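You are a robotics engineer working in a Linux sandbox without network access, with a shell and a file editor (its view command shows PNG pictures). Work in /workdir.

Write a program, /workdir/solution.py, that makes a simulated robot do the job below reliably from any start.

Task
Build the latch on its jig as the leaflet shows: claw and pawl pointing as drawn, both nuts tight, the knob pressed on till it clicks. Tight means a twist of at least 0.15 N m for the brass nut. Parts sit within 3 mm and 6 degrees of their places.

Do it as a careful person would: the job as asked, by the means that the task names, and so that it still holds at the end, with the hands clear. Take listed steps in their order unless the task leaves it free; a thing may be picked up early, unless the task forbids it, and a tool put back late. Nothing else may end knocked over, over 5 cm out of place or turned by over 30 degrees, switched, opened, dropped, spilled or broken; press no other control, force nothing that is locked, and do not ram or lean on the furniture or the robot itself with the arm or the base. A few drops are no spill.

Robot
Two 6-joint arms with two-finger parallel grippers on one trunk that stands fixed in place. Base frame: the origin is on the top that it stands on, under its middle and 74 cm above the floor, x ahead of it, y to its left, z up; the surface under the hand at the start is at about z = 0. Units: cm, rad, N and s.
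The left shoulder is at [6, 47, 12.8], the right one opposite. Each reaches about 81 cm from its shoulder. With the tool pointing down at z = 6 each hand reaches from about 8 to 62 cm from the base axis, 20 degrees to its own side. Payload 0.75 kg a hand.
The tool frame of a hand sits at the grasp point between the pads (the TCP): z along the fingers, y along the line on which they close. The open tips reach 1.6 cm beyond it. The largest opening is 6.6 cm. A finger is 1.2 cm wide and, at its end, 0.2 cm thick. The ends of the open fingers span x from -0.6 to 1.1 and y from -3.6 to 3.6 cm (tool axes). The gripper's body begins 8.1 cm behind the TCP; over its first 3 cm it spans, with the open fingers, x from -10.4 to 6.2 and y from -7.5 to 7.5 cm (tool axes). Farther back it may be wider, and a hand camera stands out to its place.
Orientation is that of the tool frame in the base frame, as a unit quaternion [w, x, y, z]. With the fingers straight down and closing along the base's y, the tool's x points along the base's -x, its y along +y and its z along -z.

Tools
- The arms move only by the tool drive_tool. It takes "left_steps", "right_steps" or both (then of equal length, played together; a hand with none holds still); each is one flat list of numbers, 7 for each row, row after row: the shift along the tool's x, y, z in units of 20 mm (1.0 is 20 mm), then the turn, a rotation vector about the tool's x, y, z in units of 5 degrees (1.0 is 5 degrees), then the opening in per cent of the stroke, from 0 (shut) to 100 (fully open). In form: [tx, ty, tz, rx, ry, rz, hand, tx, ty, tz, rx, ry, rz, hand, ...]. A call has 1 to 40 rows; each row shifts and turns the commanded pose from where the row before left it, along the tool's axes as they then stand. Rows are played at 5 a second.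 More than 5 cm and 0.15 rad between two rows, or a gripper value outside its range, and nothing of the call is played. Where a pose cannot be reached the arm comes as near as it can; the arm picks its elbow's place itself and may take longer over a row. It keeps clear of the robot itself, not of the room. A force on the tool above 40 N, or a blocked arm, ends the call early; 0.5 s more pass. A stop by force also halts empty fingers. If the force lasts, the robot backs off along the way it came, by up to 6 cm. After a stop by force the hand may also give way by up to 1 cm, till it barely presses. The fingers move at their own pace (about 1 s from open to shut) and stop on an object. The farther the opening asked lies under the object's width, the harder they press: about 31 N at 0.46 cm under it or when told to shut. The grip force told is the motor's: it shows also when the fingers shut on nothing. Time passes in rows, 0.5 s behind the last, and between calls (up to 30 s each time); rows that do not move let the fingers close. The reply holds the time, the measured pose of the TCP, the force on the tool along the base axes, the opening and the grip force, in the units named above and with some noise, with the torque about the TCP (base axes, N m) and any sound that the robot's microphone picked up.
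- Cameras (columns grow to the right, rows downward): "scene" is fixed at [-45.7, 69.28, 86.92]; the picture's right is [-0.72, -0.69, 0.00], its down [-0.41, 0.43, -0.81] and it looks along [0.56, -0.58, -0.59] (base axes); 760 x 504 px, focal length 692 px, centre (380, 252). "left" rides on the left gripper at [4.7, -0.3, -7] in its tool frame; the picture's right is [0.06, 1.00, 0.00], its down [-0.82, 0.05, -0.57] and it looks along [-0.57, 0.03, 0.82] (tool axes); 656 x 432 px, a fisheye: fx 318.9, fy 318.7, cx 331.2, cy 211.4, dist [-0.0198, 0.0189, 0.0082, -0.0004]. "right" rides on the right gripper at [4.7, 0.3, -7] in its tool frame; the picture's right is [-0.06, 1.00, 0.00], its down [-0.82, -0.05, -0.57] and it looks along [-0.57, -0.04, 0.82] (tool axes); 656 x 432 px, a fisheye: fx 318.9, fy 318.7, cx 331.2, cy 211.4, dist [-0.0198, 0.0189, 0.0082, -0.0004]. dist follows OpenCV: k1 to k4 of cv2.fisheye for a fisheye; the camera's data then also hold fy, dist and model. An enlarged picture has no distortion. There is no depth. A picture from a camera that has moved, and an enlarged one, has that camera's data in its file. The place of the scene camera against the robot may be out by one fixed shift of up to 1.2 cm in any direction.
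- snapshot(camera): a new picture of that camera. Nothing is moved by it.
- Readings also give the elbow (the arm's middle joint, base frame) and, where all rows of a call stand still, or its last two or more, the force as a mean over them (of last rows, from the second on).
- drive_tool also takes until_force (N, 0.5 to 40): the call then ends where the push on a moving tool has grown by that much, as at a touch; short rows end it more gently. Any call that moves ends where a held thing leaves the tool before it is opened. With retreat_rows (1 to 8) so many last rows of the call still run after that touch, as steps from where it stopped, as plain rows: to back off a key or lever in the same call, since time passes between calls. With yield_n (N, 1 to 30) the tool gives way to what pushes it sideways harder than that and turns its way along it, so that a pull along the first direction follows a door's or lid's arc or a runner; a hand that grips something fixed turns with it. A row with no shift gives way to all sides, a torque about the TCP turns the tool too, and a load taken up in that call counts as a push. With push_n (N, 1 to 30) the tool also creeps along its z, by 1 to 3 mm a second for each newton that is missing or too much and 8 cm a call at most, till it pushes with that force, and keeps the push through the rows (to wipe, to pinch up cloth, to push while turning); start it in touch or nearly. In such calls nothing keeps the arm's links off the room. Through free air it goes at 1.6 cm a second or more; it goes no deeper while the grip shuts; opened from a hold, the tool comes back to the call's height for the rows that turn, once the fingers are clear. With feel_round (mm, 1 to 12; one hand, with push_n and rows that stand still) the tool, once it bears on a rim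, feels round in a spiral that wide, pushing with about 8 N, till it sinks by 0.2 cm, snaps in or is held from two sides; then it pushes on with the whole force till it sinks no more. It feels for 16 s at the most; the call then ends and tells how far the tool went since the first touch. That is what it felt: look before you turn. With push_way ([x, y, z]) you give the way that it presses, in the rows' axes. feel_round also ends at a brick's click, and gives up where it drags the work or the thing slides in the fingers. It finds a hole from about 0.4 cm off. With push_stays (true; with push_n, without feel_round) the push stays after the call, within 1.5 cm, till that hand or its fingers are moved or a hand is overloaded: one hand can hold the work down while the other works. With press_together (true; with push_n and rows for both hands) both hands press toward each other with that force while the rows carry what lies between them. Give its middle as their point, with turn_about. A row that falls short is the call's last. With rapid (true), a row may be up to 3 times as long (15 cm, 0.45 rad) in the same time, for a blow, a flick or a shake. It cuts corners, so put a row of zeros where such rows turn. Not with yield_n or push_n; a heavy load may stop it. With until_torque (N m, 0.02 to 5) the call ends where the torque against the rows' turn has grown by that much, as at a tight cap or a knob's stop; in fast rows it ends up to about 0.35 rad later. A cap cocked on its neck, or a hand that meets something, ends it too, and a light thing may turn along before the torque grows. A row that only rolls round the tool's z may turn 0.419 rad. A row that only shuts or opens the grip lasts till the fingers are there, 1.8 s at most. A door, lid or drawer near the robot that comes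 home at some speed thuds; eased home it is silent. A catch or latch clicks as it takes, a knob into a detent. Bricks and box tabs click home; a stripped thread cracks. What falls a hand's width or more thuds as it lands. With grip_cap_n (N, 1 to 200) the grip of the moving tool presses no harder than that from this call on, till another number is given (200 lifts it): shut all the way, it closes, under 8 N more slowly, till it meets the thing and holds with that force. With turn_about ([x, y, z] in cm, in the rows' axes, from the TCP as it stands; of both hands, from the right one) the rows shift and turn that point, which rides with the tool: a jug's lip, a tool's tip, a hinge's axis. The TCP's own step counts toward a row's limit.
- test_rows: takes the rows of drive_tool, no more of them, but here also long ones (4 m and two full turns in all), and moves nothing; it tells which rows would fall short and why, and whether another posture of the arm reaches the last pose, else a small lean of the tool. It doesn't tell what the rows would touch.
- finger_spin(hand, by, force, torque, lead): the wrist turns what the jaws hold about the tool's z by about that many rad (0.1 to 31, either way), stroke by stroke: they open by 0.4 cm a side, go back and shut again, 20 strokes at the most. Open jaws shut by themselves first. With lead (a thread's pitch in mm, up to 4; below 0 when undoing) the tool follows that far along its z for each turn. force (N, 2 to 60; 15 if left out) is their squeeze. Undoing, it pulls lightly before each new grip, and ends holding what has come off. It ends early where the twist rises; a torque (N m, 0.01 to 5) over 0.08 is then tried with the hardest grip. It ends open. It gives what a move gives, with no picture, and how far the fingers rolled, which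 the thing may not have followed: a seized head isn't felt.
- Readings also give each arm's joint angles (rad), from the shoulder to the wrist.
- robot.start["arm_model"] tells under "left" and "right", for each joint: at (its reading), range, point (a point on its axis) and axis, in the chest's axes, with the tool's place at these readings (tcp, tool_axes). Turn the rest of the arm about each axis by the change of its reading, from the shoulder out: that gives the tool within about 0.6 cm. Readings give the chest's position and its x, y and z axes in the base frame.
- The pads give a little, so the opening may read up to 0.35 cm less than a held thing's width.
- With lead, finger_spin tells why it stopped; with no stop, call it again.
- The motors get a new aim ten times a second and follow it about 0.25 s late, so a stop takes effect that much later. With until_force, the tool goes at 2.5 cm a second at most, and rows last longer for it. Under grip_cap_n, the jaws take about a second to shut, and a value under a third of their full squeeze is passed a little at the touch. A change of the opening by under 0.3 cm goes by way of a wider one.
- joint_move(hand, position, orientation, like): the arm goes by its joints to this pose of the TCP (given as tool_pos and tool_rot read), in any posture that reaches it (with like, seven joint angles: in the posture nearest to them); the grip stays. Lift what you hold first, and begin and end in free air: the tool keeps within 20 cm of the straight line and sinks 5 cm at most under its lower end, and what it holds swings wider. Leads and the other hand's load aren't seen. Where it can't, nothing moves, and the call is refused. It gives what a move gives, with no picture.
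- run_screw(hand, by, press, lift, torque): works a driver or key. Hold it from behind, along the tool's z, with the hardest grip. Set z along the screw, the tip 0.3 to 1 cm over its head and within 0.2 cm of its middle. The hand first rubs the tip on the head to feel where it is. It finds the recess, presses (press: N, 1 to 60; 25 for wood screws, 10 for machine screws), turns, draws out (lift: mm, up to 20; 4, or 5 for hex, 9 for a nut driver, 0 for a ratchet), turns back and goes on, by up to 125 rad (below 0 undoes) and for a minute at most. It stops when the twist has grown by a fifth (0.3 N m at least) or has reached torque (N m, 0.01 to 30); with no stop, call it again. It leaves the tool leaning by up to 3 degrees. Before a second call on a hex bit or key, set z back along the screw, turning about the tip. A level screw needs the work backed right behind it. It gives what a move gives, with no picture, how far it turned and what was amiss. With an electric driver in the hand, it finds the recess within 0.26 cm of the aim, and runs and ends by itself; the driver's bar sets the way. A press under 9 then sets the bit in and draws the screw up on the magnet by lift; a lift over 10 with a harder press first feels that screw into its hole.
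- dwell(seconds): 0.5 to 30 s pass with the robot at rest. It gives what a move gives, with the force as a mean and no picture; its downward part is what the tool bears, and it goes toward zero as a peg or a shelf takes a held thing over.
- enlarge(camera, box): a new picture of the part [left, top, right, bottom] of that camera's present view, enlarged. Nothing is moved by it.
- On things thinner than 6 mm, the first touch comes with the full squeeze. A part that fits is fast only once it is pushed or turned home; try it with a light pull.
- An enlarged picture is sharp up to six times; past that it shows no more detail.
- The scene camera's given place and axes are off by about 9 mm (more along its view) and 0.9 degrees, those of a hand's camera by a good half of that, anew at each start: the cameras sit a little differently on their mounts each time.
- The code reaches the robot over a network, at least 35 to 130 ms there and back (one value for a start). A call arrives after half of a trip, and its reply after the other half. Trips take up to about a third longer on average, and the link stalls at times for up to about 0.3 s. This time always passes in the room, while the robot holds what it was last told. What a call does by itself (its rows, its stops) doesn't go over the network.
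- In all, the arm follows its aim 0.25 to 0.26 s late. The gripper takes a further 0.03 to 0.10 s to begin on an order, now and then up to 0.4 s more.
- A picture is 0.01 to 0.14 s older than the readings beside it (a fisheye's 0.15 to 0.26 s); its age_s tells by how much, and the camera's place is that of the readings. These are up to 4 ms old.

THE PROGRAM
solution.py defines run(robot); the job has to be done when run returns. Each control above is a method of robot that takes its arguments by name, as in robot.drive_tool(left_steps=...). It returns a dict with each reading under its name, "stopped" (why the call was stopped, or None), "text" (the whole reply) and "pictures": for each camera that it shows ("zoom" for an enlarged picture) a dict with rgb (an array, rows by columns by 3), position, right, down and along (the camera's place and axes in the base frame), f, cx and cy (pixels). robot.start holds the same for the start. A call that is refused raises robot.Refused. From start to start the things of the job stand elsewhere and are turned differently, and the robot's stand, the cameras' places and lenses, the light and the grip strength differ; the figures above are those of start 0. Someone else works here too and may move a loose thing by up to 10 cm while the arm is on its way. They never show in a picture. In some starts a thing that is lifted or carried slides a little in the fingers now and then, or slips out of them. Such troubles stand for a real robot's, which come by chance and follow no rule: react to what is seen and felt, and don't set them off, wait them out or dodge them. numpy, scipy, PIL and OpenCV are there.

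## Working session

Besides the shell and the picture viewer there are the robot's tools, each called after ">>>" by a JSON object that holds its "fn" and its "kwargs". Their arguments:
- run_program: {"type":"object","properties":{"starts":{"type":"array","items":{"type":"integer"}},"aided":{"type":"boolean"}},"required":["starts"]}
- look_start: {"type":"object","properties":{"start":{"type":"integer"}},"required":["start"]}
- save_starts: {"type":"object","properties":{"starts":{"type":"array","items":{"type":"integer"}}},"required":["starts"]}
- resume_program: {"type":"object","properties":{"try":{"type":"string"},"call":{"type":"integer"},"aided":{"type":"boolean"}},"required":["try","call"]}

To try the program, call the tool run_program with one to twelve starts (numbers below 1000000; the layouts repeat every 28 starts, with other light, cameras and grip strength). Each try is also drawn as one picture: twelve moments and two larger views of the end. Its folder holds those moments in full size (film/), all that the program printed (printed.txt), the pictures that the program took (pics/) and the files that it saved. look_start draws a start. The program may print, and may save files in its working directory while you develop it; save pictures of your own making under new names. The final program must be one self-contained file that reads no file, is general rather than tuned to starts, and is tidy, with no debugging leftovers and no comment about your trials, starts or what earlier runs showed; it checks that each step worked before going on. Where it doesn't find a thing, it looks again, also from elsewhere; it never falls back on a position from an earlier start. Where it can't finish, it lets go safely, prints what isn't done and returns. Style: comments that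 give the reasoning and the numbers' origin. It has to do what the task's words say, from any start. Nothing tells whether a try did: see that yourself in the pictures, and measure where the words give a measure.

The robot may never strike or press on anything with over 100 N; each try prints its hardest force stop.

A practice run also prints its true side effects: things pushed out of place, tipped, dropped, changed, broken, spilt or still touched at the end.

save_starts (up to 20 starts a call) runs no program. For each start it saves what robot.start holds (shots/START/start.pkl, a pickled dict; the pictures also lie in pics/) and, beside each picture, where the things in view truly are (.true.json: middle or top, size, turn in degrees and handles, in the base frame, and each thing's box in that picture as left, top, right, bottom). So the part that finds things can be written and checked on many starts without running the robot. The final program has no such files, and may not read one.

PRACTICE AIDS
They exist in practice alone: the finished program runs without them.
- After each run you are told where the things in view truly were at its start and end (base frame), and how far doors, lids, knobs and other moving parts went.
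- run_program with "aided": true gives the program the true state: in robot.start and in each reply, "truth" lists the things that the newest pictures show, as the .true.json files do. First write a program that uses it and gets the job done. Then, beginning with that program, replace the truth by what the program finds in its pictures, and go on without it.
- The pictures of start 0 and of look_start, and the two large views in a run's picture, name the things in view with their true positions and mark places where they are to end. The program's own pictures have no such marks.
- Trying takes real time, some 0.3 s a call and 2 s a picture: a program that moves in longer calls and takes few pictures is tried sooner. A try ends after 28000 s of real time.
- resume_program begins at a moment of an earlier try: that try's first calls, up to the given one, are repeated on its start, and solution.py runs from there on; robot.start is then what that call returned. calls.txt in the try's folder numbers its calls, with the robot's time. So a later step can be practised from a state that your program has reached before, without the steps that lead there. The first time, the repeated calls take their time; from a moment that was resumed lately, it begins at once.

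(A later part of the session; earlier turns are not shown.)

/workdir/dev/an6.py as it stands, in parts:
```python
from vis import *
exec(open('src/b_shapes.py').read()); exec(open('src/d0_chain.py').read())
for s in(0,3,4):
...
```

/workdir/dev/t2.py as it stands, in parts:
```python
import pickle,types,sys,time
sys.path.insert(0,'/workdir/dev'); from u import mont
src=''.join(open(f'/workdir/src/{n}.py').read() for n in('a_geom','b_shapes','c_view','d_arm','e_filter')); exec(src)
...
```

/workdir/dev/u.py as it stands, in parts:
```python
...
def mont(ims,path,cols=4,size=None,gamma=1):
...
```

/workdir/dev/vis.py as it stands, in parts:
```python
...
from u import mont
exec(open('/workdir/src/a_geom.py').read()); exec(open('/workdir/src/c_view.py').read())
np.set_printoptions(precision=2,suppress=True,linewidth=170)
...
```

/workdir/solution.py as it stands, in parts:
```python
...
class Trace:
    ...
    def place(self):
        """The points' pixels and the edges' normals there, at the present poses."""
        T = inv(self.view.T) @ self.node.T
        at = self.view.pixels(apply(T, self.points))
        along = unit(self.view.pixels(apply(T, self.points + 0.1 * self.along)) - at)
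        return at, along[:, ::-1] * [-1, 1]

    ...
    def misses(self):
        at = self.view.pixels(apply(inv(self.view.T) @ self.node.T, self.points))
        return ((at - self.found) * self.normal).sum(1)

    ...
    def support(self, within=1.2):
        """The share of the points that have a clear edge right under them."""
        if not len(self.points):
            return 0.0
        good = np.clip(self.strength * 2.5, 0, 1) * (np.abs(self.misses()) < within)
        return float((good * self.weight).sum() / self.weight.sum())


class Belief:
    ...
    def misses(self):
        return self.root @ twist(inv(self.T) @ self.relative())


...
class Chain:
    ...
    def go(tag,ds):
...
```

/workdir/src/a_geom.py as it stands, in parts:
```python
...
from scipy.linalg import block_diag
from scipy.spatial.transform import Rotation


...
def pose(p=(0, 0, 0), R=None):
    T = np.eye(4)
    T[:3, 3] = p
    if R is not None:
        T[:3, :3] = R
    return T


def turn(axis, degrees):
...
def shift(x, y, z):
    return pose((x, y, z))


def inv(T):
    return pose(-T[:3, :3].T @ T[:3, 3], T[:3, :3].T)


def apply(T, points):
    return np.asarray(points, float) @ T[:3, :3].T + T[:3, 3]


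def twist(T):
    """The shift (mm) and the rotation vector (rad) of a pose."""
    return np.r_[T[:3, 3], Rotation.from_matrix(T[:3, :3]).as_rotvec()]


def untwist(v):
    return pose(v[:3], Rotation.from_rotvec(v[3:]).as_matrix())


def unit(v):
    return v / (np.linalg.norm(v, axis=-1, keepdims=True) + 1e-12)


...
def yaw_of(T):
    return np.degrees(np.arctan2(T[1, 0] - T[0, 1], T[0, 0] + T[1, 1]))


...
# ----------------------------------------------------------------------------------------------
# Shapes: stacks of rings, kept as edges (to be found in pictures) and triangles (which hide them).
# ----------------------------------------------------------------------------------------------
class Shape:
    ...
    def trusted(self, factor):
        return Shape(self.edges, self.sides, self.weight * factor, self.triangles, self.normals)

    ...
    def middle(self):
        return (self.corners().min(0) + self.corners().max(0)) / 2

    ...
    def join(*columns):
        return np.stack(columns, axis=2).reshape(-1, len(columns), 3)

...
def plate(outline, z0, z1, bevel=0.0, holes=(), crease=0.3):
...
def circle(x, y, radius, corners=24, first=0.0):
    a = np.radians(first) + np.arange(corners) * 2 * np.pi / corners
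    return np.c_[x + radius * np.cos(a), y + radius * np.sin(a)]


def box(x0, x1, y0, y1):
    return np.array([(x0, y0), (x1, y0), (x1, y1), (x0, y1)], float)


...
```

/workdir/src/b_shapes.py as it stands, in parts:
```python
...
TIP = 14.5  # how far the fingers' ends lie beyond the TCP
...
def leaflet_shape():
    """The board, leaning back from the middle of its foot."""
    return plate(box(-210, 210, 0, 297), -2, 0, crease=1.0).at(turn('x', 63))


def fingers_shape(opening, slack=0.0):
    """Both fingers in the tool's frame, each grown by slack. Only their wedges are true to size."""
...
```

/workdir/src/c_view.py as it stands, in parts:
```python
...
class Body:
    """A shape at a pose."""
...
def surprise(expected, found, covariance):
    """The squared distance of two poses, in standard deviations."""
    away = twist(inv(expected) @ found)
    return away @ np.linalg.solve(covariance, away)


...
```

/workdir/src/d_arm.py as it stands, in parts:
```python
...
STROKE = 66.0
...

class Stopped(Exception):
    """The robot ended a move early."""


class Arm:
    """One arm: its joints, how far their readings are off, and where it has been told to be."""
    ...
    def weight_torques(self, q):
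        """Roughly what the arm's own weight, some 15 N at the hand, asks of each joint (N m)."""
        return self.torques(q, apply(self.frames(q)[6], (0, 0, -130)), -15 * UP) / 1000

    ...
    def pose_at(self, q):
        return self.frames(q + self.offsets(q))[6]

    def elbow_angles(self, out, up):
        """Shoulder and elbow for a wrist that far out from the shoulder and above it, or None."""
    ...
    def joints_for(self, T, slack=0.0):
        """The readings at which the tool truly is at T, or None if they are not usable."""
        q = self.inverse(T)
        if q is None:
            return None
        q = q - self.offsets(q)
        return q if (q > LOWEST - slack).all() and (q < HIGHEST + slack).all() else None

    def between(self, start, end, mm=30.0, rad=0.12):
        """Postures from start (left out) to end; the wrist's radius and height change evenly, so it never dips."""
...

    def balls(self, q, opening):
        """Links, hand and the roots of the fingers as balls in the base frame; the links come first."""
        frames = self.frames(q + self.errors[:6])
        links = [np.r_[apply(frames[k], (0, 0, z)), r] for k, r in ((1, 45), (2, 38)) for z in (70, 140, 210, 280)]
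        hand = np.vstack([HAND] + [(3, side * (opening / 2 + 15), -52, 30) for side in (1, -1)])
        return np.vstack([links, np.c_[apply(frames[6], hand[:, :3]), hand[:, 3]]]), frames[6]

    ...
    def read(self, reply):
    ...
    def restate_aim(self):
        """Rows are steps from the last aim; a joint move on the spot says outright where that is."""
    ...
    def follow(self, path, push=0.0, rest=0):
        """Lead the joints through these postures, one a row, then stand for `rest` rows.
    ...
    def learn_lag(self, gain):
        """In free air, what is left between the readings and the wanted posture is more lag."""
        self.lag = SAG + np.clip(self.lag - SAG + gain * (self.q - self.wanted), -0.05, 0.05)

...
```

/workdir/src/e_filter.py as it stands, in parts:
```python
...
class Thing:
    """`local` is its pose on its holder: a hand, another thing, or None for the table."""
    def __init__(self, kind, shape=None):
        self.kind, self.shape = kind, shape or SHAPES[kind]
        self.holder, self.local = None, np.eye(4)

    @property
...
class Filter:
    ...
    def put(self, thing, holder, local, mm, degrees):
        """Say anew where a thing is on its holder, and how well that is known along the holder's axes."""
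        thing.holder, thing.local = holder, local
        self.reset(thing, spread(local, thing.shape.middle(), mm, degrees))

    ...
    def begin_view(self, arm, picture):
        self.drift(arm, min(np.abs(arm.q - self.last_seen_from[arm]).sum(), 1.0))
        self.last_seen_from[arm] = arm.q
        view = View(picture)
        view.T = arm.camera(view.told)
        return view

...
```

```bash
cd /workdir; python3 - <<'E'
p='src/b_shapes.py'; s=open(p).read()
s=s.replace('''    """The board, leaning back from the middle of its foot."""
    return plate(box(-210, 210, 0, 297), -2, 0, crease=1.0).at(turn('x', 63))''','''    """The board, leaning back from the middle of its foot. The unseen ribs make its face an obstacle."""
    ribs = [plate(box(-200, 200, y, y + 27), -1.5, -1).trusted(0) for y in range(27, 270, 54)]
    return sum(ribs, plate(box(-210, 210, 0, 297), -2, 0, crease=1.0)).at(turn('x', 63))''')
open(p,'w').write(s)
p='src/e_filter.py'; s=open(p).read()
s=s.replace('''        self.holder, self.local = None, np.eye(4)
''','''        self.dots = self.shape.dots(max(4.0, self.shape.radius() / 12))
        self.holder, self.local = None, np.eye(4)
''')
open(p,'w').write(s)
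p='src/a_geom.py'; s=open(p).read()
s=s.replace('''from scipy.spatial.transform import Rotation
''','''from scipy.spatial.distance import cdist
from scipy.spatial.transform import Rotation
''')
s=s.replace('''def unit(v):''','''def blend(A, B, mm, degrees=3.0):
    """Poses on the straight way from A (left out) to B, in steps of at most that size."""
    way = twist(inv(A) @ B)
    count = max(math.ceil(np.linalg.norm(way[:3]) / mm), math.ceil(np.degrees(np.linalg.norm(way[3:])) / degrees), 1)
    return [A @ untwist(way * (i + 1) / count) for i in range(count)]


def raised(T, mm):
    return shift(0, 0, mm) @ T


def unit(v):''')
open(p,'w').write(s)
p='src/d_arm.py'; s=open(p).read()
s=s.replace('''    def balls(self, q, opening):''','''    def tucked(self, waist, spin=0.0):
        """A posture with the hand drawn in and pointing down, some 18 cm over the table."""
        lean, fold = self.elbow_angles(260, 265)
        return np.array([waist, lean, fold, 0, math.pi - lean - fold - 0.15, spin])

    def line(self, T, mm, start=None):
        """Postures along the straight way to a pose."""
        start = self.pose_at(self.wanted) if start is None else start
        path = [self.joints_for(step, slack=0.09) for step in blend(start, T, mm)]
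        if any(q is None for q in path):
            raise Trouble(f'the {self.side} hand cannot reach along its way')
        return path

    def balls(self, q, opening):''')
s=s.replace('''class Stopped(Exception):
    """The robot ended a move early."""
''','''class Trouble(Exception):
    """Something did not go as planned; the step may be tried again."""


class Stopped(Trouble):
    """The robot ended a move early."""
''')
open(p,'w').write(s)
E
cat > src/f_room.py <<'E'


# ----------------------------------------------------------------------------------------------
# Moving and looking about without touching anything.
# ----------------------------------------------------------------------------------------------
MAST = np.array([(0, 0, 35, 62)] + [(0, 0, z, 42) for z in range(90, 700, 40)], float)  # balls
WALL = 690.0  # the arms stay in front of this x


def finger_gap(points, inner, outer):
    """The least distance of balls (in the tool's frame) from fingers that sweep between two openings."""
    x, y, z, radius = points.T
    back = TIP - z  # the wedges thicken and widen by these slopes towards the palm
    planes = [z - TIP - 0.8, -60 - z, 0.94 * (-1.2 - 0.36 * back - x), 0.97 * (x - 8.8 - 0.3 * back),
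              inner / 2 - np.abs(y), 0.92 * (np.abs(y) - outer / 2 - 1.6 - 0.43 * back)]
    return (np.max(planes, axis=0) - radius).min()


class Room:
    """The arms and all things found so far."""

    def __init__(self, robot):
        self.robot = robot
        self.arms = [Arm(robot, 'left'), Arm(robot, 'right')]
        self.filter = Filter(self.arms)
        self.things = []

    def other(self, arm):
        return self.arms[arm is self.arms[0]]

    def obstacles(self, arm, ignore=(), parked=False):
        """All that this arm must not touch, as balls; the other arm is taken as it stands, or as parked."""
        other = self.other(arm)
        own = np.vstack([other.foot(), other.balls(other.tucked(0) if parked else other.q, STROKE)[0]])
        things = [apply(thing.T, thing.dots) for thing in self.things if thing not in ignore and thing is not arm.load]
        return np.vstack([MAST, own + [0, 0, 0, 10]] + [np.insert(dots, 3, 0, axis=1) for dots in things])

    @staticmethod
    def gap(arm, q, obstacles, inner, outer):
        """How far the arm stays from everything. The fingers may pass closer than the rest of it."""
        balls, T = arm.balls(q, outer)
        hand, foot = balls[8:], arm.foot()
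        body = min((cdist(balls[:, :3], obstacles[:, :3]) - balls[:, 3:] - obstacles[:, 3]).min(),
                   (cdist(hand[:, :3], foot[:, :3]) - hand[:, 3:] - foot[:, 3]).min(),
                   (balls[:, 2] - balls[:, 3]).min(), WALL - (balls[:, 0] + balls[:, 3]).max())
        folded = cdist(hand[5:8, :3], balls[5:7, :3]).min() - 60  # the cameras against the forearm
        fingers = finger_gap(np.c_[apply(inv(T), obstacles[:, :3]), obstacles[:, 3]], inner, outer)
        return min(body - 3, 3 * folded, fingers)

    def gap_under_way(self, arm, q, obstacles):
        T = arm.pose_at(q)
        gap = min(self.gap(arm, q, obstacles, 0, arm.opening), apply(T, (0, 0, TIP))[2] - 20)
        if arm.load:
            dots = apply(T @ arm.load.local, arm.load.dots)
            gap = min(gap, dots[:, 2].min(), (cdist(dots, obstacles[:, :3]) - obstacles[:, 3]).min())
        return gap

    def route(self, arm, goal):
        """The most direct way to a posture that keeps 2 cm clear, or as clear as its ends are."""
        obstacles, start = self.obstacles(arm), arm.wanted
        wanted = min([20.0] + [self.gap_under_way(arm, q, obstacles) - 1.5 for q in (start, goal)])

        def detours(q):
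            lifted = [arm.joints_for(raised(arm.pose_at(q), mm), slack=0.05) for mm in (30, 70, 130)]
            return [[]] + [[up] for up in lifted if up is not None] + [
                [up for up in lifted[:1] if up is not None] + [arm.tucked(q[0], q[5])]]

        paths = []
        for out, back in itertools.product(detours(start), detours(goal)):
            stops = [start] + out + back[::-1] + [goal]
            paths.append([q for pair in itertools.pairwise(stops) for q in arm.between(*pair)])
        best_gap, best = 0.0, None
        for path in sorted(paths, key=len):
            gap = math.inf
            for a, b in itertools.pairwise([start] + path):
                gap = min(gap, *(self.gap_under_way(arm, q, obstacles) for q in ((a + b) / 2, b)))
                if gap <= min(best_gap, wanted):
                    break
            if gap > wanted:
                return path
            if gap > best_gap:
                best_gap, best = gap, path
        if best is None:
            raise Trouble(f'the {arm.side} hand has no free way')
        return best

    def travel(self, arm, goal):
        """Go to a posture through free air, with the other arm out of the way."""
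        other = self.other(arm)
        if np.abs(other.wanted - other.tucked(0)).max() > 0.1 and np.abs(goal - arm.tucked(0)).max() > 0.1:
            self.park(other)
        for attempts_left in (2, 1, 0):
            try:
                if not arm.aim_known:
                    arm.restate_aim()
                arm.follow(self.route(arm, goal), rest=2)
                return arm.learn_lag(0.7)
            except Stopped:
                # The joints' friction alone can read as a force, so the move gets another go.
                if not attempts_left:
                    raise

    def park(self, arm):
        self.travel(arm, arm.tucked(0))

    # --- Looking

    def viewpoint(self, arm, point, distance, slants=(20, 10, 30, 40), bearings=range(0, 360, 20)):
        """The nearest free posture whose camera looks at the point, slanting from the vertical by so much."""
        obstacles = self.obstacles(arm, parked=True)
        for slant in slants:
            postures = []
            for bearing in bearings:
                camera = shift(*point) @ turn('z', bearing - 90) @ turn('x', 180 + slant) @ shift(0, 0, -distance)
                postures.append(arm.joints_for(camera @ turn('z', 180) @ inv(arm.camera_mount)))
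            for q in sorted((q for q in postures if q is not None), key=lambda q: np.linalg.norm(q - arm.wanted)):
                if self.gap_under_way(arm, q, obstacles) > 25:
                    return q
        return None

    def picture(self, arm, point, radius):
        """An enlarged picture of what lies within that radius of the point."""
        lens = self.robot.start['pictures'][arm.side]
        size = np.array(lens['rgb'].shape[1::-1])
        x, y, z = apply(inv(arm.T @ arm.camera_mount @ untwist(arm.errors[12:])), point)
        # In a fisheye the distance from the centre is the focal length times the angle.
        centre = (lens['cx'], lens['cy']) + lens['f'] * math.atan2(math.hypot(x, y), z) * unit(np.array([x, y]))
        half = int(np.clip(lens['f'] * math.atan2(radius, math.hypot(x, y, z)), 55, 190))
        centre = np.clip(centre, half + 1, size - half - 1).astype(int)
        reply = self.robot.enlarge(camera=arm.side, box=np.r_[centre - half, centre + half].tolist())
        return self.filter.begin_view(arm, reply['pictures']['zoom'])

    def in_front(self, arm):
        """All that may hide something in this arm's pictures."""
        return self.things + [Body(fingers_shape(arm.opening, slack=0.7), arm.T)]

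    def see(self, arm, view, thing, least=0.55):
        return self.filter.observe(arm, view, thing, self.in_front(arm), least)

    def see_fingers(self, arm):
        """The open fingers show how the camera sits on its mount."""
        fingers = Thing('fingers', fingers_shape(arm.opening))
        self.filter.put(fingers, arm, np.eye(4), 0.2, 0.2)
        return self.filter.observe(arm, self.picture(arm, apply(arm.T, (4, 0, 0)), 50), fingers, least=0.75)
E
cat > dev/log.py <<'E'


# ---- dev tail
import pickle, time, os
np.set_printoptions(precision=2, suppress=True, linewidth=170)
DEV = dict(n=0, last=None, robot=None, clock=0, truth=None)
def say(*a): print('%5.0f' % DEV['clock'], *a)
def overlay(view, traces, name):
    im = view.rgb.copy()
    for t in traces:
        if not len(t.points): continue
        at, _ = t.place()
        good = (np.clip(2.5*t.strength,0,1)*(np.abs(t.misses()) < max(1.1, 0.3*t.scale)) > .5) if hasattr(t,'strength') else np.zeros(len(at),bool)
        for p, g in zip(at, good): cv2.circle(im, (int(p[0]*16), int(p[1]*16)), 10, (0,255,0) if g else (255,0,255), -1, cv2.LINE_AA, 4)
    cv2.imwrite(name, im[..., ::-1], [cv2.IMWRITE_JPEG_QUALITY, 88])
_locate = locate
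def locate(view, shape, expected, cov, others=()):
    t = _locate(view, shape, expected, cov, others)
    DEV['last'] = (t, t.support(), surprise(expected, t.body.T, cov), apply(t.body.T, shape.middle()) - apply(expected, shape.middle()), np.degrees(twist(t.body.T @ inv(expected))[3:]))
    DEV['frozen'] = (inv(view.T) @ t.body.T)
    return t
_observe = Filter.observe
def observe(self, arm, view, thing, others=(), least=0.55):
    ok = _observe(self, arm, view, thing, others, least)
    t, sup, sur, d, r = DEV['last']
    if not ok: t.body.T = view.T @ DEV['frozen']
    if not hasattr(view, 'no'): DEV['n'] += 1; view.no = DEV['n']; view.traces = []
    view.traces.append((t, inv(view.T) @ t.body.T))
    for tt, Z in view.traces: tt.body.T = view.T @ Z
    if DEV.get('save', True): overlay(view, [x[0] for x in view.traces], 'v%03d.jpg' % view.no)
    say('  v%d %s %s %s sup %.2f shown %.2f sur %.0f' % (view.no, arm.side[0], thing.kind, 'ok' if ok else 'NO', sup, t.shown, sur), d, r)
    return ok
Filter.observe = observe
_call = Arm.call
def call(self, control, **kw):
    r = _call(self, control, **kw); DEV['clock'] = r['clock']; DEV['calls'] = DEV.get('calls', 0) + 1; DEV['reply'] = r
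    if r['stopped'] or control not in ('drive_tool', 'joint_move') or 'click' in r['text'] or 'thud' in r['text'] or 'sound' in r['text'] or 'short' in r['text']: say('  !', control, r['stopped'], '|', ' / '.join(l for l in r['text'].split('\n') if not l.startswith(('left_', 'right_', 'chest', 'clock')))[:400])
    return r
Arm.call = call
E
cat > dev/exp4.py <<'E'
def run(robot):
    room = Room(robot); L, R = room.arms; F = room.filter; log = []
    for a in (R, L):
        room.park(a); room.see_fingers(a)
    lf = [t for t in robot.start['truth'] if t['name'] == 'leaflet']
    lf = lf[0]['centre'] if lf else [57, 0]
    def keep(tag, a, v): log.append((tag, a.side, dict(rgb=v.rgb, f=v.f, centre=v.centre, told=v.told, T=v.T), a.q, a.opening))
    room.travel(L, room.viewpoint(L, (320, -40, 0), 480)); v = room.picture(L, (320, -40, 0), 260); keep('first', L, v)
    print(list(robot.enlarge(camera='left', box=[100, 20, 300, 220]).keys()))
    jig = Thing('jig'); F.put(jig, None, shift(lf[0] * 10 - 232, lf[1] * 10, 0) @ turn('z', -90), (20, 35, .1), (.05, .05, 3))
    if not room.see(L, v, jig): return
    room.things.append(jig)
    leaf = Thing('leaflet'); F.put(leaf, None, jig.T @ shift(0, 133, 0), (15, 35, 2), (1, 1, 3)); room.see(L, v, leaf, .4); room.things.append(leaf)
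    for a, ys in ((L, (320, 80)), (R, (-420, -170))):
        az = np.degrees(np.arctan2(*(jig.middle() - a.shoulder)[1::-1]))
        for dist, b in ((320, 0), (230, -45), (230, 45)):
            q = room.viewpoint(a, jig.middle(), dist, (30, 40, 20), [az + b + d for d in (-15, 0, 15)])
            if q is None: say('no view', a.side, dist, b); continue
            room.travel(a, q); v = room.picture(a, jig.middle(), 100); room.see(a, v, jig)
        for x, y in ((400, ys[1]), (400, ys[0]), (150, ys[0]), (150, ys[1])):
            q = room.viewpoint(a, (x, y, 0), 400, (10, 20, 30))
            if q is None: say('no view', a.side, x, y); continue
            room.travel(a, q); v = room.picture(a, (x, y, 0), 170); say(a.side, x, y, a.q, (a.q - a.wanted) * 1000)
            room.see(a, v, jig); room.see(a, v, leaf, .4); keep('tile', a, v)
    say(jig.T[:3, 3], yaw_of(jig.T), twist(inv(jig.T) @ leaf.T))
    pickle.dump((log, jig.T, leaf.T, {a.side: a.errors for a in room.arms}), open('survey.pkl', 'wb'))
E
cat > mk.sh <<'E'
#!/bin/bash
# usage: mk.sh [extra files]; builds solution.py
cd /workdir; cat src/[a-z]_*.py "$@" > solution.py; python3 -m py_compile solution.py && wc -l solution.py
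E
chmod +x mk.sh; ./mk.sh dev/log.py dev/exp4.py
cat > /tmp/q.py <<'E'
import pickle,types,sys
exec(open('/workdir/solution.py').read())
st=pickle.load(open('shots/0/start.pkl','rb')); room=Room(types.SimpleNamespace(start=st)); L,R=room.arms
for a in room.arms:
    print(a.tucked(0),a.pose_at(a.tucked(0))[:3]); t=time.time(); print(len(room.route(a,a.tucked(0))),time.time()-t)
for a,p,d in ((L,(320,-40,0),480),(L,(400,80,0),400),(L,(400,320,0),400),(L,(150,320,0),400),(L,(150,80,0),400),(R,(150,-420,0),400),(R,(400,-170,0),400)):
    t=time.time(); q=room.viewpoint(a,p,d,(10,20,30)); print(q,time.time()-t)
    if q is not None: C=a.pose_at(q)@a.camera_mount; print(C[:3,3],C[:3,2],C[:3,3]+d*C[:3,2],a.pose_at(q)[:3,2])
q=room.viewpoint(R,(350,-100,0),230,(35,),[30]); print(q,R.pose_at(q))
E
python3 /tmp/q.py
```

```text
1128 solution.py
[ 0.   -0.32  2.02  0.    1.29  0.  ] [[ -0.99   0.     0.15 349.86]
 [  0.     1.     0.   470.  ]
 [ -0.15   0.    -0.99 195.42]]
19 0.09325361251831055
[ 0.   -0.32  2.02  0.    1.29  0.  ] [[  -0.99    0.      0.15  349.85]
 [   0.      1.      0.   -470.  ]
 [  -0.15    0.     -0.99  195.52]]
11 0.07389450073242188
None 0.0086212158203125
[1.1  0.31 1.01 0.08 1.86 1.06] 0.015485048294067383
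[200.    80.   346.41] [ 0.5   0.   -0.87] [400.  80.   0.] [-0.09  0.   -1.  ]
[0.35 0.12 1.21 0.42 2.01 1.13] 0.014353752136230469
[346.79 275.35 393.92] [ 0.13  0.11 -0.98] [400. 320.   0.] [-0.33 -0.27 -0.91]
[ 0.9  -0.53  1.85  0.39  2.07  0.99] 0.01494455337524414
[ 80.54 320.   393.92] [ 0.17 -0.   -0.98] [150. 320.   0.] [-0.42  0.   -0.91]
[1.28 0.2  1.09 0.45 1.94 1.36] 0.017789840698242188
[ 80.54  80.   393.92] [ 0.17  0.   -0.98] [150.  80.   0.] [-0.42  0.   -0.91]
[ 0.24 -0.8   1.99  0.47  2.03  1.42] 0.016017913818359375
[ 115.27 -359.85  393.92] [ 0.09 -0.15 -0.98] [ 150. -420.   -0.] [-0.21  0.37 -0.91]
[0.66 0.44 0.74 0.48 2.01 1.5 ] 0.01621866226196289
[ 346.79 -125.35  393.92] [ 0.13 -0.11 -0.98] [ 400. -170.   -0.] [-0.32  0.28 -0.91]
[0.98 0.17 1.73 0.   1.24 0.4 ] [[  -0.84   -0.55   -0.    276.65]
 [  -0.55    0.84    0.   -142.66]
 [   0.      0.     -1.    117.22]
 [   0.      0.      0.      1.  ]]
```

```bash
cd /workdir; sed -i 's/room.viewpoint(L, (320, -40, 0), 480)/room.viewpoint(L, (320, -40, 0), 400, (25, 35), range(-60, 61, 20))/' dev/exp4.py; ./mk.sh dev/log.py dev/exp4.py; cat >> /tmp/q.py <<'E'
print(room.viewpoint(L, (320, -40, 0), 400, (25, 35), range(-60, 61, 20)))
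E
python3 /tmp/q.py | tail -1
```

```text
1128 solution.py
[1.37 0.38 0.95 0.   1.81 0.96]
```

>>> {"fn": "run_program", "kwargs": {"starts": [0,6], "aided": true}}

```text
start 0: the program ran to its end; ended at 75 s after 38 calls; force stops 0; side effects: none; picture: runs/010_start0/film.png
truly, at the start (base frame, cm): latch bracket middle [25.8, 19.0, 1.1], turned 108.0 degrees; pivot bolt middle [5.5, -15.6, 1.8], turned -75.0 degrees; pivot bolt middle [22.3, -0.7, 1.8], turned -101.0 degrees; forked claw middle [45.8, -20.4, 0.4], turned 140.0 degrees; latch pawl middle [55.2, -42.1, 1.0], turned 31.0 degrees; cover strap middle [39.3, -32.3, 1.4], turned -122.0 degrees; brass nut middle [30.5, -19.6, 0.8], turned -53.0 degrees; brass nut middle [11.7, -6.0, 0.8], turned 22.0 degrees; release knob middle [30.5, 6.9, 1.3], turned 43.0 degrees; bracket rest middle [38.0, 20.0, 0.6], turned -90.0 degrees; strap rest middle [39.3, -32.3, 0.6], turned -122.0 degrees; leaflet middle [61.7, -8.9, 13.3], turned -90.0 degrees
truly, at the end (base frame, cm): latch bracket middle [25.8, 19.0, 1.1], turned 108.0 degrees; pivot bolt middle [5.5, -15.6, 1.8], turned -75.0 degrees; pivot bolt middle [22.3, -0.7, 1.8], turned -101.0 degrees; forked claw middle [45.8, -20.4, 0.4], turned 140.0 degrees; latch pawl middle [55.2, -42.1, 1.0], turned 31.0 degrees; cover strap middle [39.3, -32.3, 1.4], turned -122.0 degrees; brass nut middle [30.5, -19.6, 0.8], turned -53.0 degrees; brass nut middle [11.7, -6.0, 0.8], turned 22.0 degrees; release knob middle [30.5, 6.9, 1.3], turned 43.0 degrees; bracket rest middle [38.0, 20.0, 0.6], turned -90.0 degrees; strap rest middle [39.3, -32.3, 0.6], turned -122.0 degrees
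4 shown 1.00 sur 1 [-0.08  0.32  1.03] [-0.06  0.19  0.  ]
   26   v6 l jig ok sup 0.78 shown 0.95 sur 1 [ 0.03  0.9  -0.49] [0.05 0.07 0.03]
   29 left 400 80 [1.02 0.15 1.22 0.06 1.82 0.65] [-3.94 -2.02 -6.16  4.55  3.84  2.64]
   29   v7 l jig ok sup 0.80 shown 0.48 sur 0 [-0.57 -0.58 -0.07] [-0.04  0.04 -0.05]
   29   v7 l leaflet ok sup 0.99 shown 0.27 sur 3 [-1.86  4.27  0.62] [-0.51  0.05 -0.47]
   34 left 400 320 [0.36 0.11 1.21 0.41 2.   1.15] [ 0.79 -5.21  2.09 -3.37 -1.13  3.2 ]
   34   v8 l jig NO sup 0.00 shown 0.00 sur 0 [0. 0. 0.] [0. 0. 0.]
   34   v8 l leaflet NO sup 0.00 shown 0.00 sur 0 [0. 0. 0.] [0. 0. 0.]
   37 left 150 320 [ 0.9  -0.55  1.85  0.39  2.06  1.  ] [ -4.8  -20.03   2.77  -0.11  -2.06  -6.59]
   37   v9 l jig NO sup 0.00 shown 0.00 sur 0 [0. 0. 0.] [0. 0. 0.]
   37   v9 l leaflet NO sup 0.00 shown 0.00 sur 0 [0. 0. 0.] [0. 0. 0.]
   41 left 150 80 [1.29 0.22 1.09 0.45 1.94 1.38] [ 5.07 16.46 -1.41 -2.51  3.8   3.73]
   41   v10 l jig ok sup 0.97 shown 0.19 sur 0 [ 0.26 -0.43  0.23] [-0.05 -0.05  0.02]
   41   v10 l leaflet NO sup 0.00 shown 0.00 sur 0 [0. 0. 0.] [0. 0. 0.]
   52   v11 r jig ok sup 0.89 shown 0.99 sur 4 [ -5.26 -12.61  -3.86] [-0.98  2.02 -1.1 ]
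   55   v12 r jig ok sup 0.87 shown 0.94 sur 0 [ 0.28 -0.17  0.09] [-0.01  0.24 -0.01]
   59   v13 r jig ok sup 0.86 shown 1.00 sur 1 [0.73 0.78 0.26] [ 0.17 -0.11 -0.03]
   63 right 400 -170 [ 0.76  0.44  0.73 -0.46  2.08 -1.57] [-0.44 -6.61 10.67  4.31 -6.96  1.24]
   63   v14 r jig ok sup 0.82 shown 1.00 sur 0 [0.31 0.24 0.39] [ 0.04 -0.01  0.02]
   63   v14 r leaflet NO sup 0.96 shown 0.03 sur 11 [-1.98 -0.22  2.43] [0.6  1.19 0.28]
   67 right 400 -420 [ 0.2  -0.01  1.36 -0.41  1.96 -1.35] [-0.11 -6.62 -6.37  1.53 -5.22  2.28]
   67   v15 r jig NO sup 0.00 shown 0.00 sur 0 [0. 0. 0.] [0. 0. 0.]
   67   v15 r leaflet NO sup 0.73 shown 0.11 sur 4 [-2.3   1.56  0.34] [0.27 0.56 0.1 ]
   72 right 150 -420 [ 0.75 -0.82  1.99 -0.45  2.05 -1.57] [ -5.73 -17.57  -7.7   -0.46   1.86  -8.43]
   72   v16 r jig NO sup 0.00 shown 0.00 sur 0 [0. 0. 0.] [0. 0. 0.]
   72   v16 r leaflet NO sup 0.00 shown 0.00 sur 0 [0. 0. 0.] [0. 0. 0.]
   75 right 150 -170 [ 1.36 -0.11  1.52 -0.42  1.84 -1.57] [ 5.07 14.03 11.56  4.07 -2.54  0.96]
   75   v17 r jig ok sup 0.98 shown 0.15 sur 0 [0.39 0.45 0.37] [ 0.01 -0.05  0.1 ]
   75   v17 r leaflet NO sup 0.00 shown 0.00 sur 0 [0. 0. 0.] [0. 0. 0.]
   75 [383.72 -70.23  -0.  ] -89.35402745000697 [ 15.96 146.97   0.17   0.01  -0.01  -0.01]

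start 6: the program ran to its end; ended at 76 s after 38 calls; force stops 0; side effects: none; picture: runs/010_start6/film.png
truly, at the start (base frame, cm): latch bracket middle [19.9, 9.2, 1.8], turned -116.0 degrees; pivot bolt middle [10.2, -4.2, 1.8], turned -18.0 degrees; pivot bolt middle [32.2, -6.9, 1.8], turned -62.0 degrees; forked claw middle [20.0, -49.7, 0.4], turned -22.0 degrees; latch pawl middle [24.2, -21.1, 1.0], turned -175.0 degrees; cover strap middle [22.9, -37.7, 1.4], turned -92.0 degrees; brass nut middle [5.3, -17.5, 0.8], turned 114.0 degrees; brass nut middle [30.9, -0.4, 0.8], turned 172.0 degrees; release knob middle [8.4, -13.2, 1.3], turned 112.0 degrees; strap rest middle [22.9, -37.7, 0.6], turned -92.0 degrees; leaflet middle [47.4, -7.0, 13.3], turned -90.0 degrees; bracket rest middle [16.5, 15.2, 0.6], turned -60.0 degrees
truly, at the end (base frame, cm): latch bracket middle [19.9, 9.2, 1.8], turned -116.0 degrees; pivot bolt middle [10.2, -4.2, 1.8], turned -18.0 degrees; pivot bolt middle [32.2, -6.9, 1.8], turned -62.0 degrees; forked claw middle [20.0, -49.7, 0.4], turned -22.0 degrees; latch pawl middle [24.2, -21.1, 1.0], turned -175.0 degrees; cover strap middle [22.9, -37.7, 1.4], turned -92.0 degrees; brass nut middle [5.3, -17.5, 0.8], turned 114.0 degrees; brass nut middle [30.9, -0.4, 0.8], turned 172.0 degrees; release knob middle [8.4, -13.2, 1.3], turned 112.0 degrees; strap rest middle [22.9, -37.7, 0.6], turned -92.0 degrees; leaflet middle [47.4, -7.0, 13.3], turned -90.0 degrees; bracket rest middle [16.5, 15.2, 0.6], turned -60.0 degrees
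 -0.07  0.06]
   24   v6 l jig ok sup 0.89 shown 0.95 sur 0 [ 0.45  0.04 -0.  ] [-0.05 -0.05  0.01]
   27 left 400 80 [1.03 0.15 1.23 0.01 1.82 0.66] [  7.36 -10.82  -1.57   0.45  -5.16   3.68]
   27   v7 l jig NO sup 0.74 shown 0.12 sur 1 [-0.53 -1.05  0.57] [-0.18  0.13 -0.01]
   27   v7 l leaflet ok sup 0.99 shown 0.34 sur 3 [-0.91 -1.83  0.58] [-0.17  0.08 -0.12]
   32 left 400 320 [0.35 0.12 1.21 0.37 2.01 1.15] [-4.71 -1.46 -4.11 -4.4   6.24 -6.58]
   32   v8 l jig NO sup 0.00 shown 0.00 sur 0 [0. 0. 0.] [0. 0. 0.]
   32   v8 l leaflet NO sup 0.67 shown 0.04 sur 4 [-0.45 -1.51  2.49] [-0.22  0.54  0.12]
   36 left 150 320 [ 0.9  -0.54  1.85  0.34  2.07  1.01] [ -8.47 -11.49  -5.49  -3.55  -2.12  -9.67]
   36   v9 l jig NO sup 0.00 shown 0.00 sur 0 [0. 0. 0.] [0. 0. 0.]
   36   v9 l leaflet NO sup 0.00 shown 0.00 sur 0 [0. 0. 0.] [0. 0. 0.]
   40 left 150 80 [1.28 0.21 1.12 0.4  1.93 1.39] [  5.2    2.8   25.65  -4.16 -10.73   4.08]
   40   v10 l jig ok sup 0.86 shown 0.44 sur 0 [ 0.32  0.81 -0.62] [ 0.12 -0.03  0.03]
   40   v10 l leaflet NO sup 0.00 shown 0.00 sur 0 [0. 0. 0.] [0. 0. 0.]
   51   v11 r jig ok sup 0.86 shown 1.00 sur 2 [ 5.52  3.89 -1.18] [-0.13 -0.08  1.16]
   55   v12 r jig ok sup 0.89 shown 0.94 sur 2 [ 0.55 -0.65  0.62] [-0.29 -0.14  0.06]
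   59   v13 r jig ok sup 0.84 shown 1.00 sur 1 [-0.26  0.36  0.64] [ 0.08  0.17 -0.1 ]
   64 right 400 -170 [ 0.78  0.46  0.7  -0.47  2.05 -1.59] [-1.93 -1.37 -2.94  5.15  0.77 -7.48]
   64   v14 r jig ok sup 0.90 shown 0.62 sur 1 [-0.09 -0.09 -0.04] [ 0.07 -0.1   0.18]
   64   v14 r leaflet ok sup 0.98 shown 0.16 sur 11 [ 0.58 -0.1   0.01] [-0.58  0.9   0.24]
   68 right 400 -420 [ 0.22 -0.    1.36 -0.42  1.93 -1.36] [-0.82 -8.04  2.21  4.63 -4.14  3.8 ]
   68   v15 r jig NO sup 0.00 shown 0.00 sur 0 [0. 0. 0.] [0. 0. 0.]
   68   v15 r leaflet NO sup 0.77 shown 0.11 sur 4 [-0.2   1.36  2.18] [ 0.16 -0.07 -0.03]
   72 right 150 -420 [ 0.78 -0.81  1.98 -0.47  2.02 -1.58] [  2.51 -15.83  -5.01  -0.17   4.06   2.02]
   72   v16 r jig NO sup 0.00 shown 0.00 sur 0 [0. 0. 0.] [0. 0. 0.]
   72   v16 r leaflet NO sup 0.00 shown 0.00 sur 0 [0. 0. 0.] [0. 0. 0.]
   76 right 150 -170 [ 1.37 -0.11  1.5  -0.44  1.81 -1.59] [ 1.31 15.2   3.65  4.46 -1.96  1.75]
   76   v17 r jig ok sup 0.84 shown 0.62 sur 2 [-0.14  1.67  1.06] [ 0.22 -0.07  0.06]
   76   v17 r leaflet NO sup 0.00 shown 0.00 sur 0 [0. 0. 0.] [0. 0. 0.]
   76 [229.83 -73.72   0.01] -89.77996279670604 [ -2.06 149.49   0.56  -0.01  -0.01   0.  ]
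```

```bash
cd /workdir; cat > dev/mv.py <<'E'
import sys,glob,cv2; sys.path.insert(0,'/workdir/dev'); from u import mont
# mv.py run-folder size cols numbers...
d=sys.argv[1]; size=int(sys.argv[2]); cols=int(sys.argv[3]); ims=[]
ns=[]
for a in sys.argv[4:]:
    if '-' in a: x,y=map(int,a.split('-')); ns+=range(x,y+1)
    else: ns.append(int(a))
for n in ns:
    im=cv2.imread(f'/workdir/runs/{d}/v%03d.jpg'%n)
    if im is None: continue
    im=im[...,::-1].copy(); k=size/max(im.shape[:2]); im=cv2.resize(im,None,fx=k,fy=k,interpolation=cv2.INTER_AREA if k<1 else cv2.INTER_CUBIC); cv2.putText(im,str(n),(5,22),0,.7,(255,255,0),2); ims.append(im)
mont(ims,'/workdir/view/a.png',cols,gamma=.8)
E
head -12 runs/010_start0/printed.txt | cut -c1-400; python3 dev/mv.py 010_start0 460 4 1-3 7-10 14-17 5
```

```text
    4   v1 r fingers ok sup 0.97 shown 0.90 sur 4 [-0.12  2.18 -8.53] [-0.15  0.39  0.49]
   10   v2 l fingers ok sup 0.94 shown 0.86 sur 2 [-0.83 -0.26 -2.04] [-0.39 -0.35  0.59]
['stopped', 'text', '2.16 times; it has an f, cx and cy of its own', 'truth', 'pictures']
   15   v3 l jig ok sup 0.80 shown 1.00 sur 1 [ 1.49 13.86  5.32] [-0.92 -0.33  0.96]
   15   v3 l leaflet ok sup 0.85 shown 0.13 sur 2 [ 13.3  -18.5    1.49] [ 0.16 -1.06  0.25]
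   18   v4 l jig ok sup 0.82 shown 1.00 sur 1 [-1.74 -1.54  0.78] [0.1  0.07 0.19]
   22   v5 l jig ok sup 0.74 shown 1.00 sur 1 [-0.08  0.32  1.03] [-0.06  0.19  0.  ]
   26   v6 l jig ok sup 0.78 shown 0.95 sur 1 [ 0.03  0.9  -0.49] [0.05 0.07 0.03]
   29 left 400 80 [1.02 0.15 1.22 0.06 1.82 0.65] [-3.94 -2.02 -6.16  4.55  3.84  2.64]
   29   v7 l jig ok sup 0.80 shown 0.48 sur 0 [-0.57 -0.58 -0.07] [-0.04  0.04 -0.05]
   29   v7 l leaflet ok sup 0.99 shown 0.27 sur 3 [-1.86  4.27  0.62] [-0.51  0.05 -0.47]
   34 left 400 320 [0.36 0.11 1.21 0.41 2.   1.15] [ 0.79 -5.21  2.09 -3.37 -1.13  3.2 ]
```

View /workdir/view/a.png

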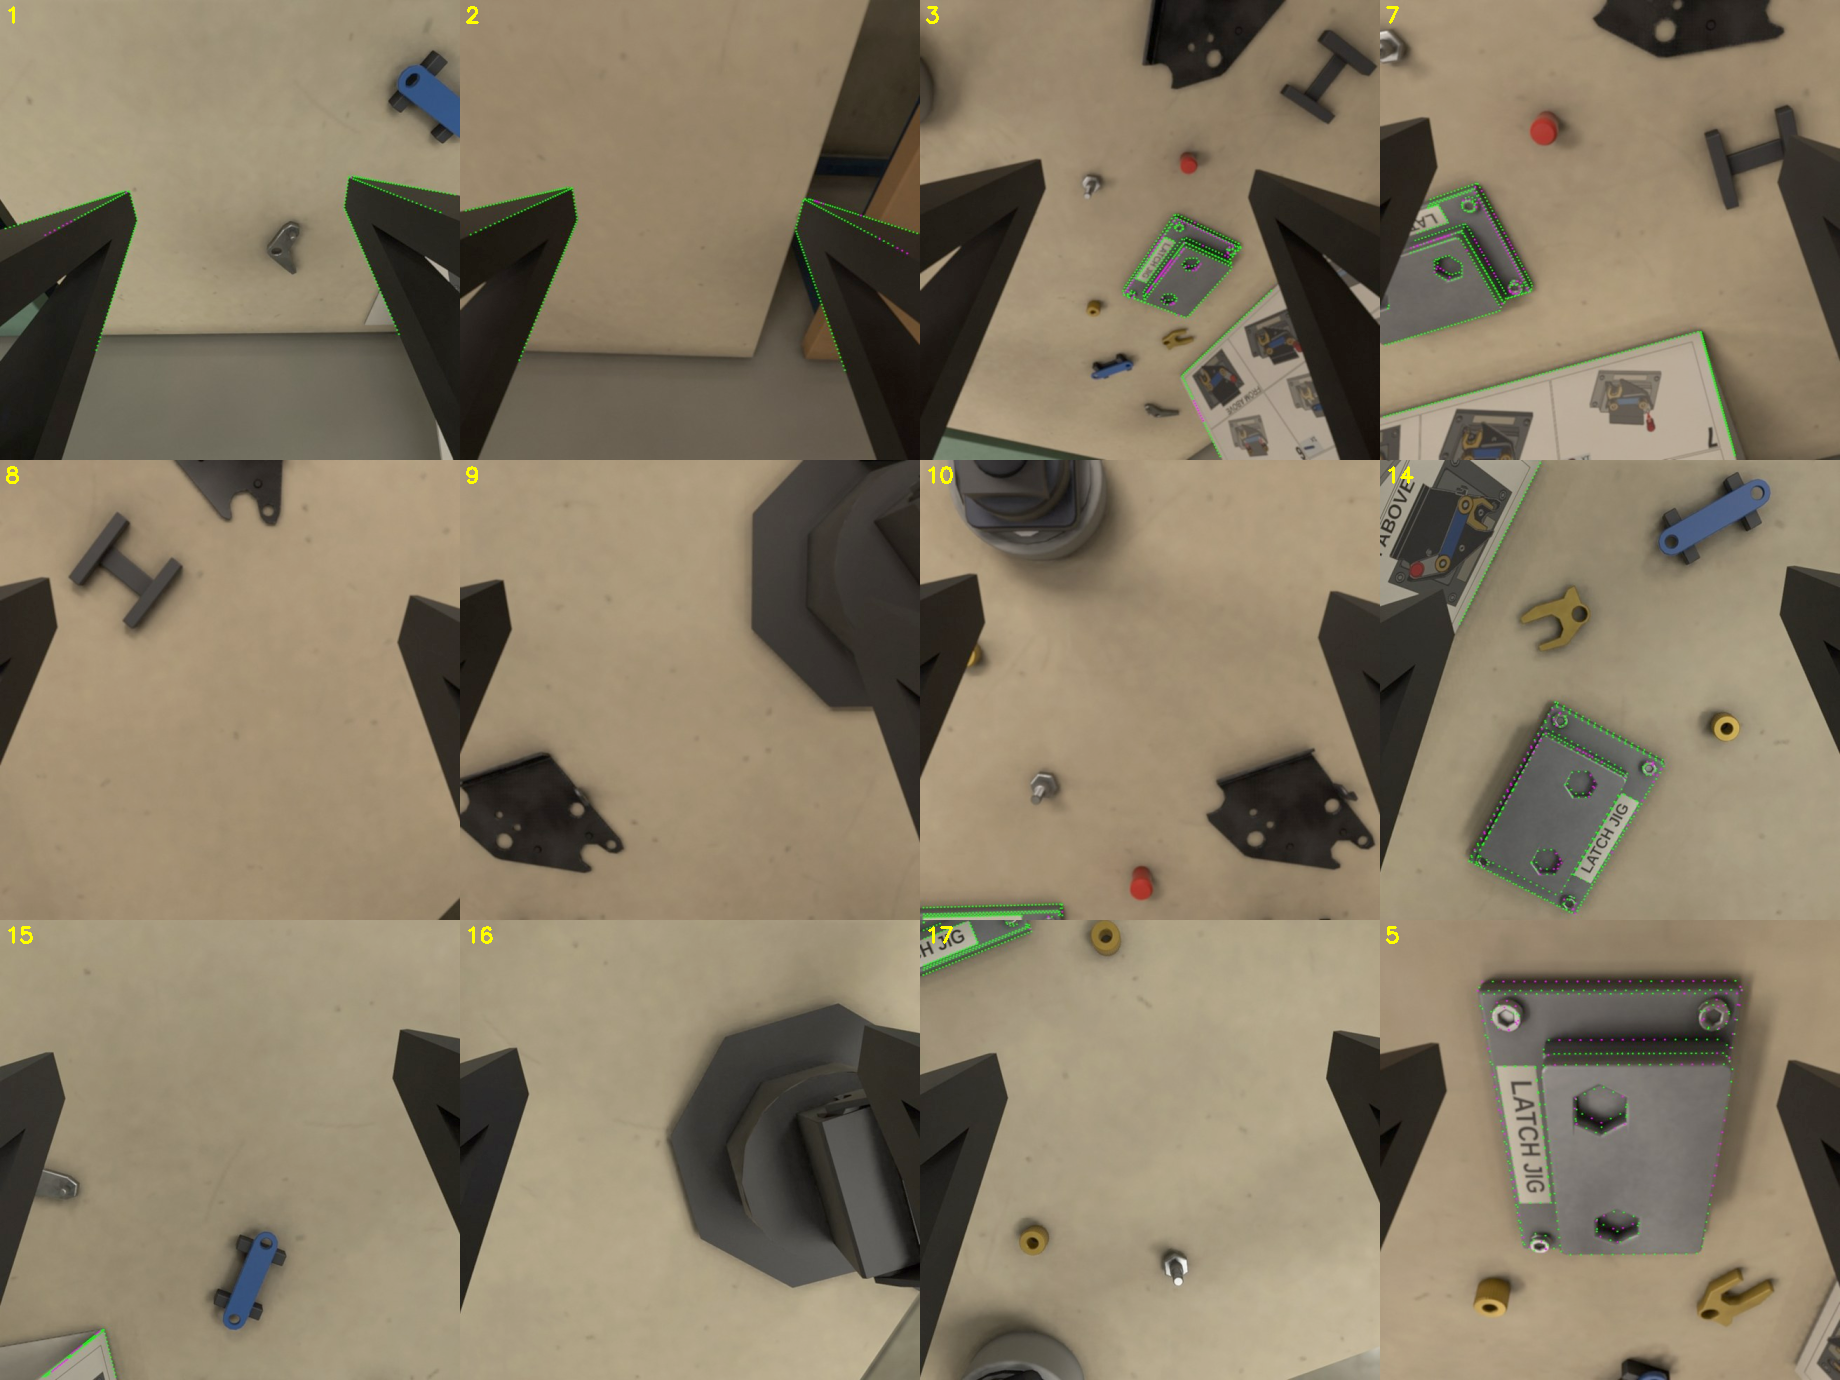

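```bash
cd /workdir; python3 - <<'E'
p='dev/log.py'; s=open(p).read()
s=s.replace("def say(*a): print('%5.0f' % DEV['clock'], *a)","def say(*a):\n    with open('log.txt', 'a') as f: print('%5.0f' % DEV['clock'], *a, file=f)")
s=s.replace("    t, sup, sur, d, r = DEV['last']\n","    t, sup, sur, d, r = DEV['last']\n    if t.shown < .05: return ok\n")
s+='''
_follow = Arm.follow
MOVES = []
def follow(self, path, push=0.0, rest=0):
    r = _follow(self, path, push, rest)
    if len(path): MOVES.append(dict(side=self.side, aim=self.aim, q=self.q, wanted=self.wanted, heading=self.heading, push=push, w=self.weight_torques(self.q), force=self.force, load=self.load and self.load.kind, n=len(path), clock=r['clock']))
    return r
Arm.follow = follow
'''
open(p,'w').write(s)
p='dev/exp4.py'; s=open(p).read()
s=s.replace("    print(list(robot.enlarge(camera='left', box=[100, 20, 300, 220]).keys()))\n","").replace("0), 170)","0), 200)").replace("shift(0, 133, 0)","shift(0, 145, 0)")
s=s.replace("    say(jig.T[:3, 3]","""    c = apply(leaf.T, (0, 67, 132)); a = L if c[1] > -30 else R
    q = room.viewpoint(a, c, 360, (55, 45, 65), range(-40, 41, 10))
    if q is not None: room.travel(a, q); v = room.picture(a, c, 240); room.see(a, v, leaf, .4); keep('leaf', a, v)
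    pickle.dump(MOVES, open('moves.pkl', 'wb'))
    say(jig.T[:3, 3]""")
open(p,'w').write(s)
E
./mk.sh dev/log.py dev/exp4.py
```

```text
1141 solution.py
```

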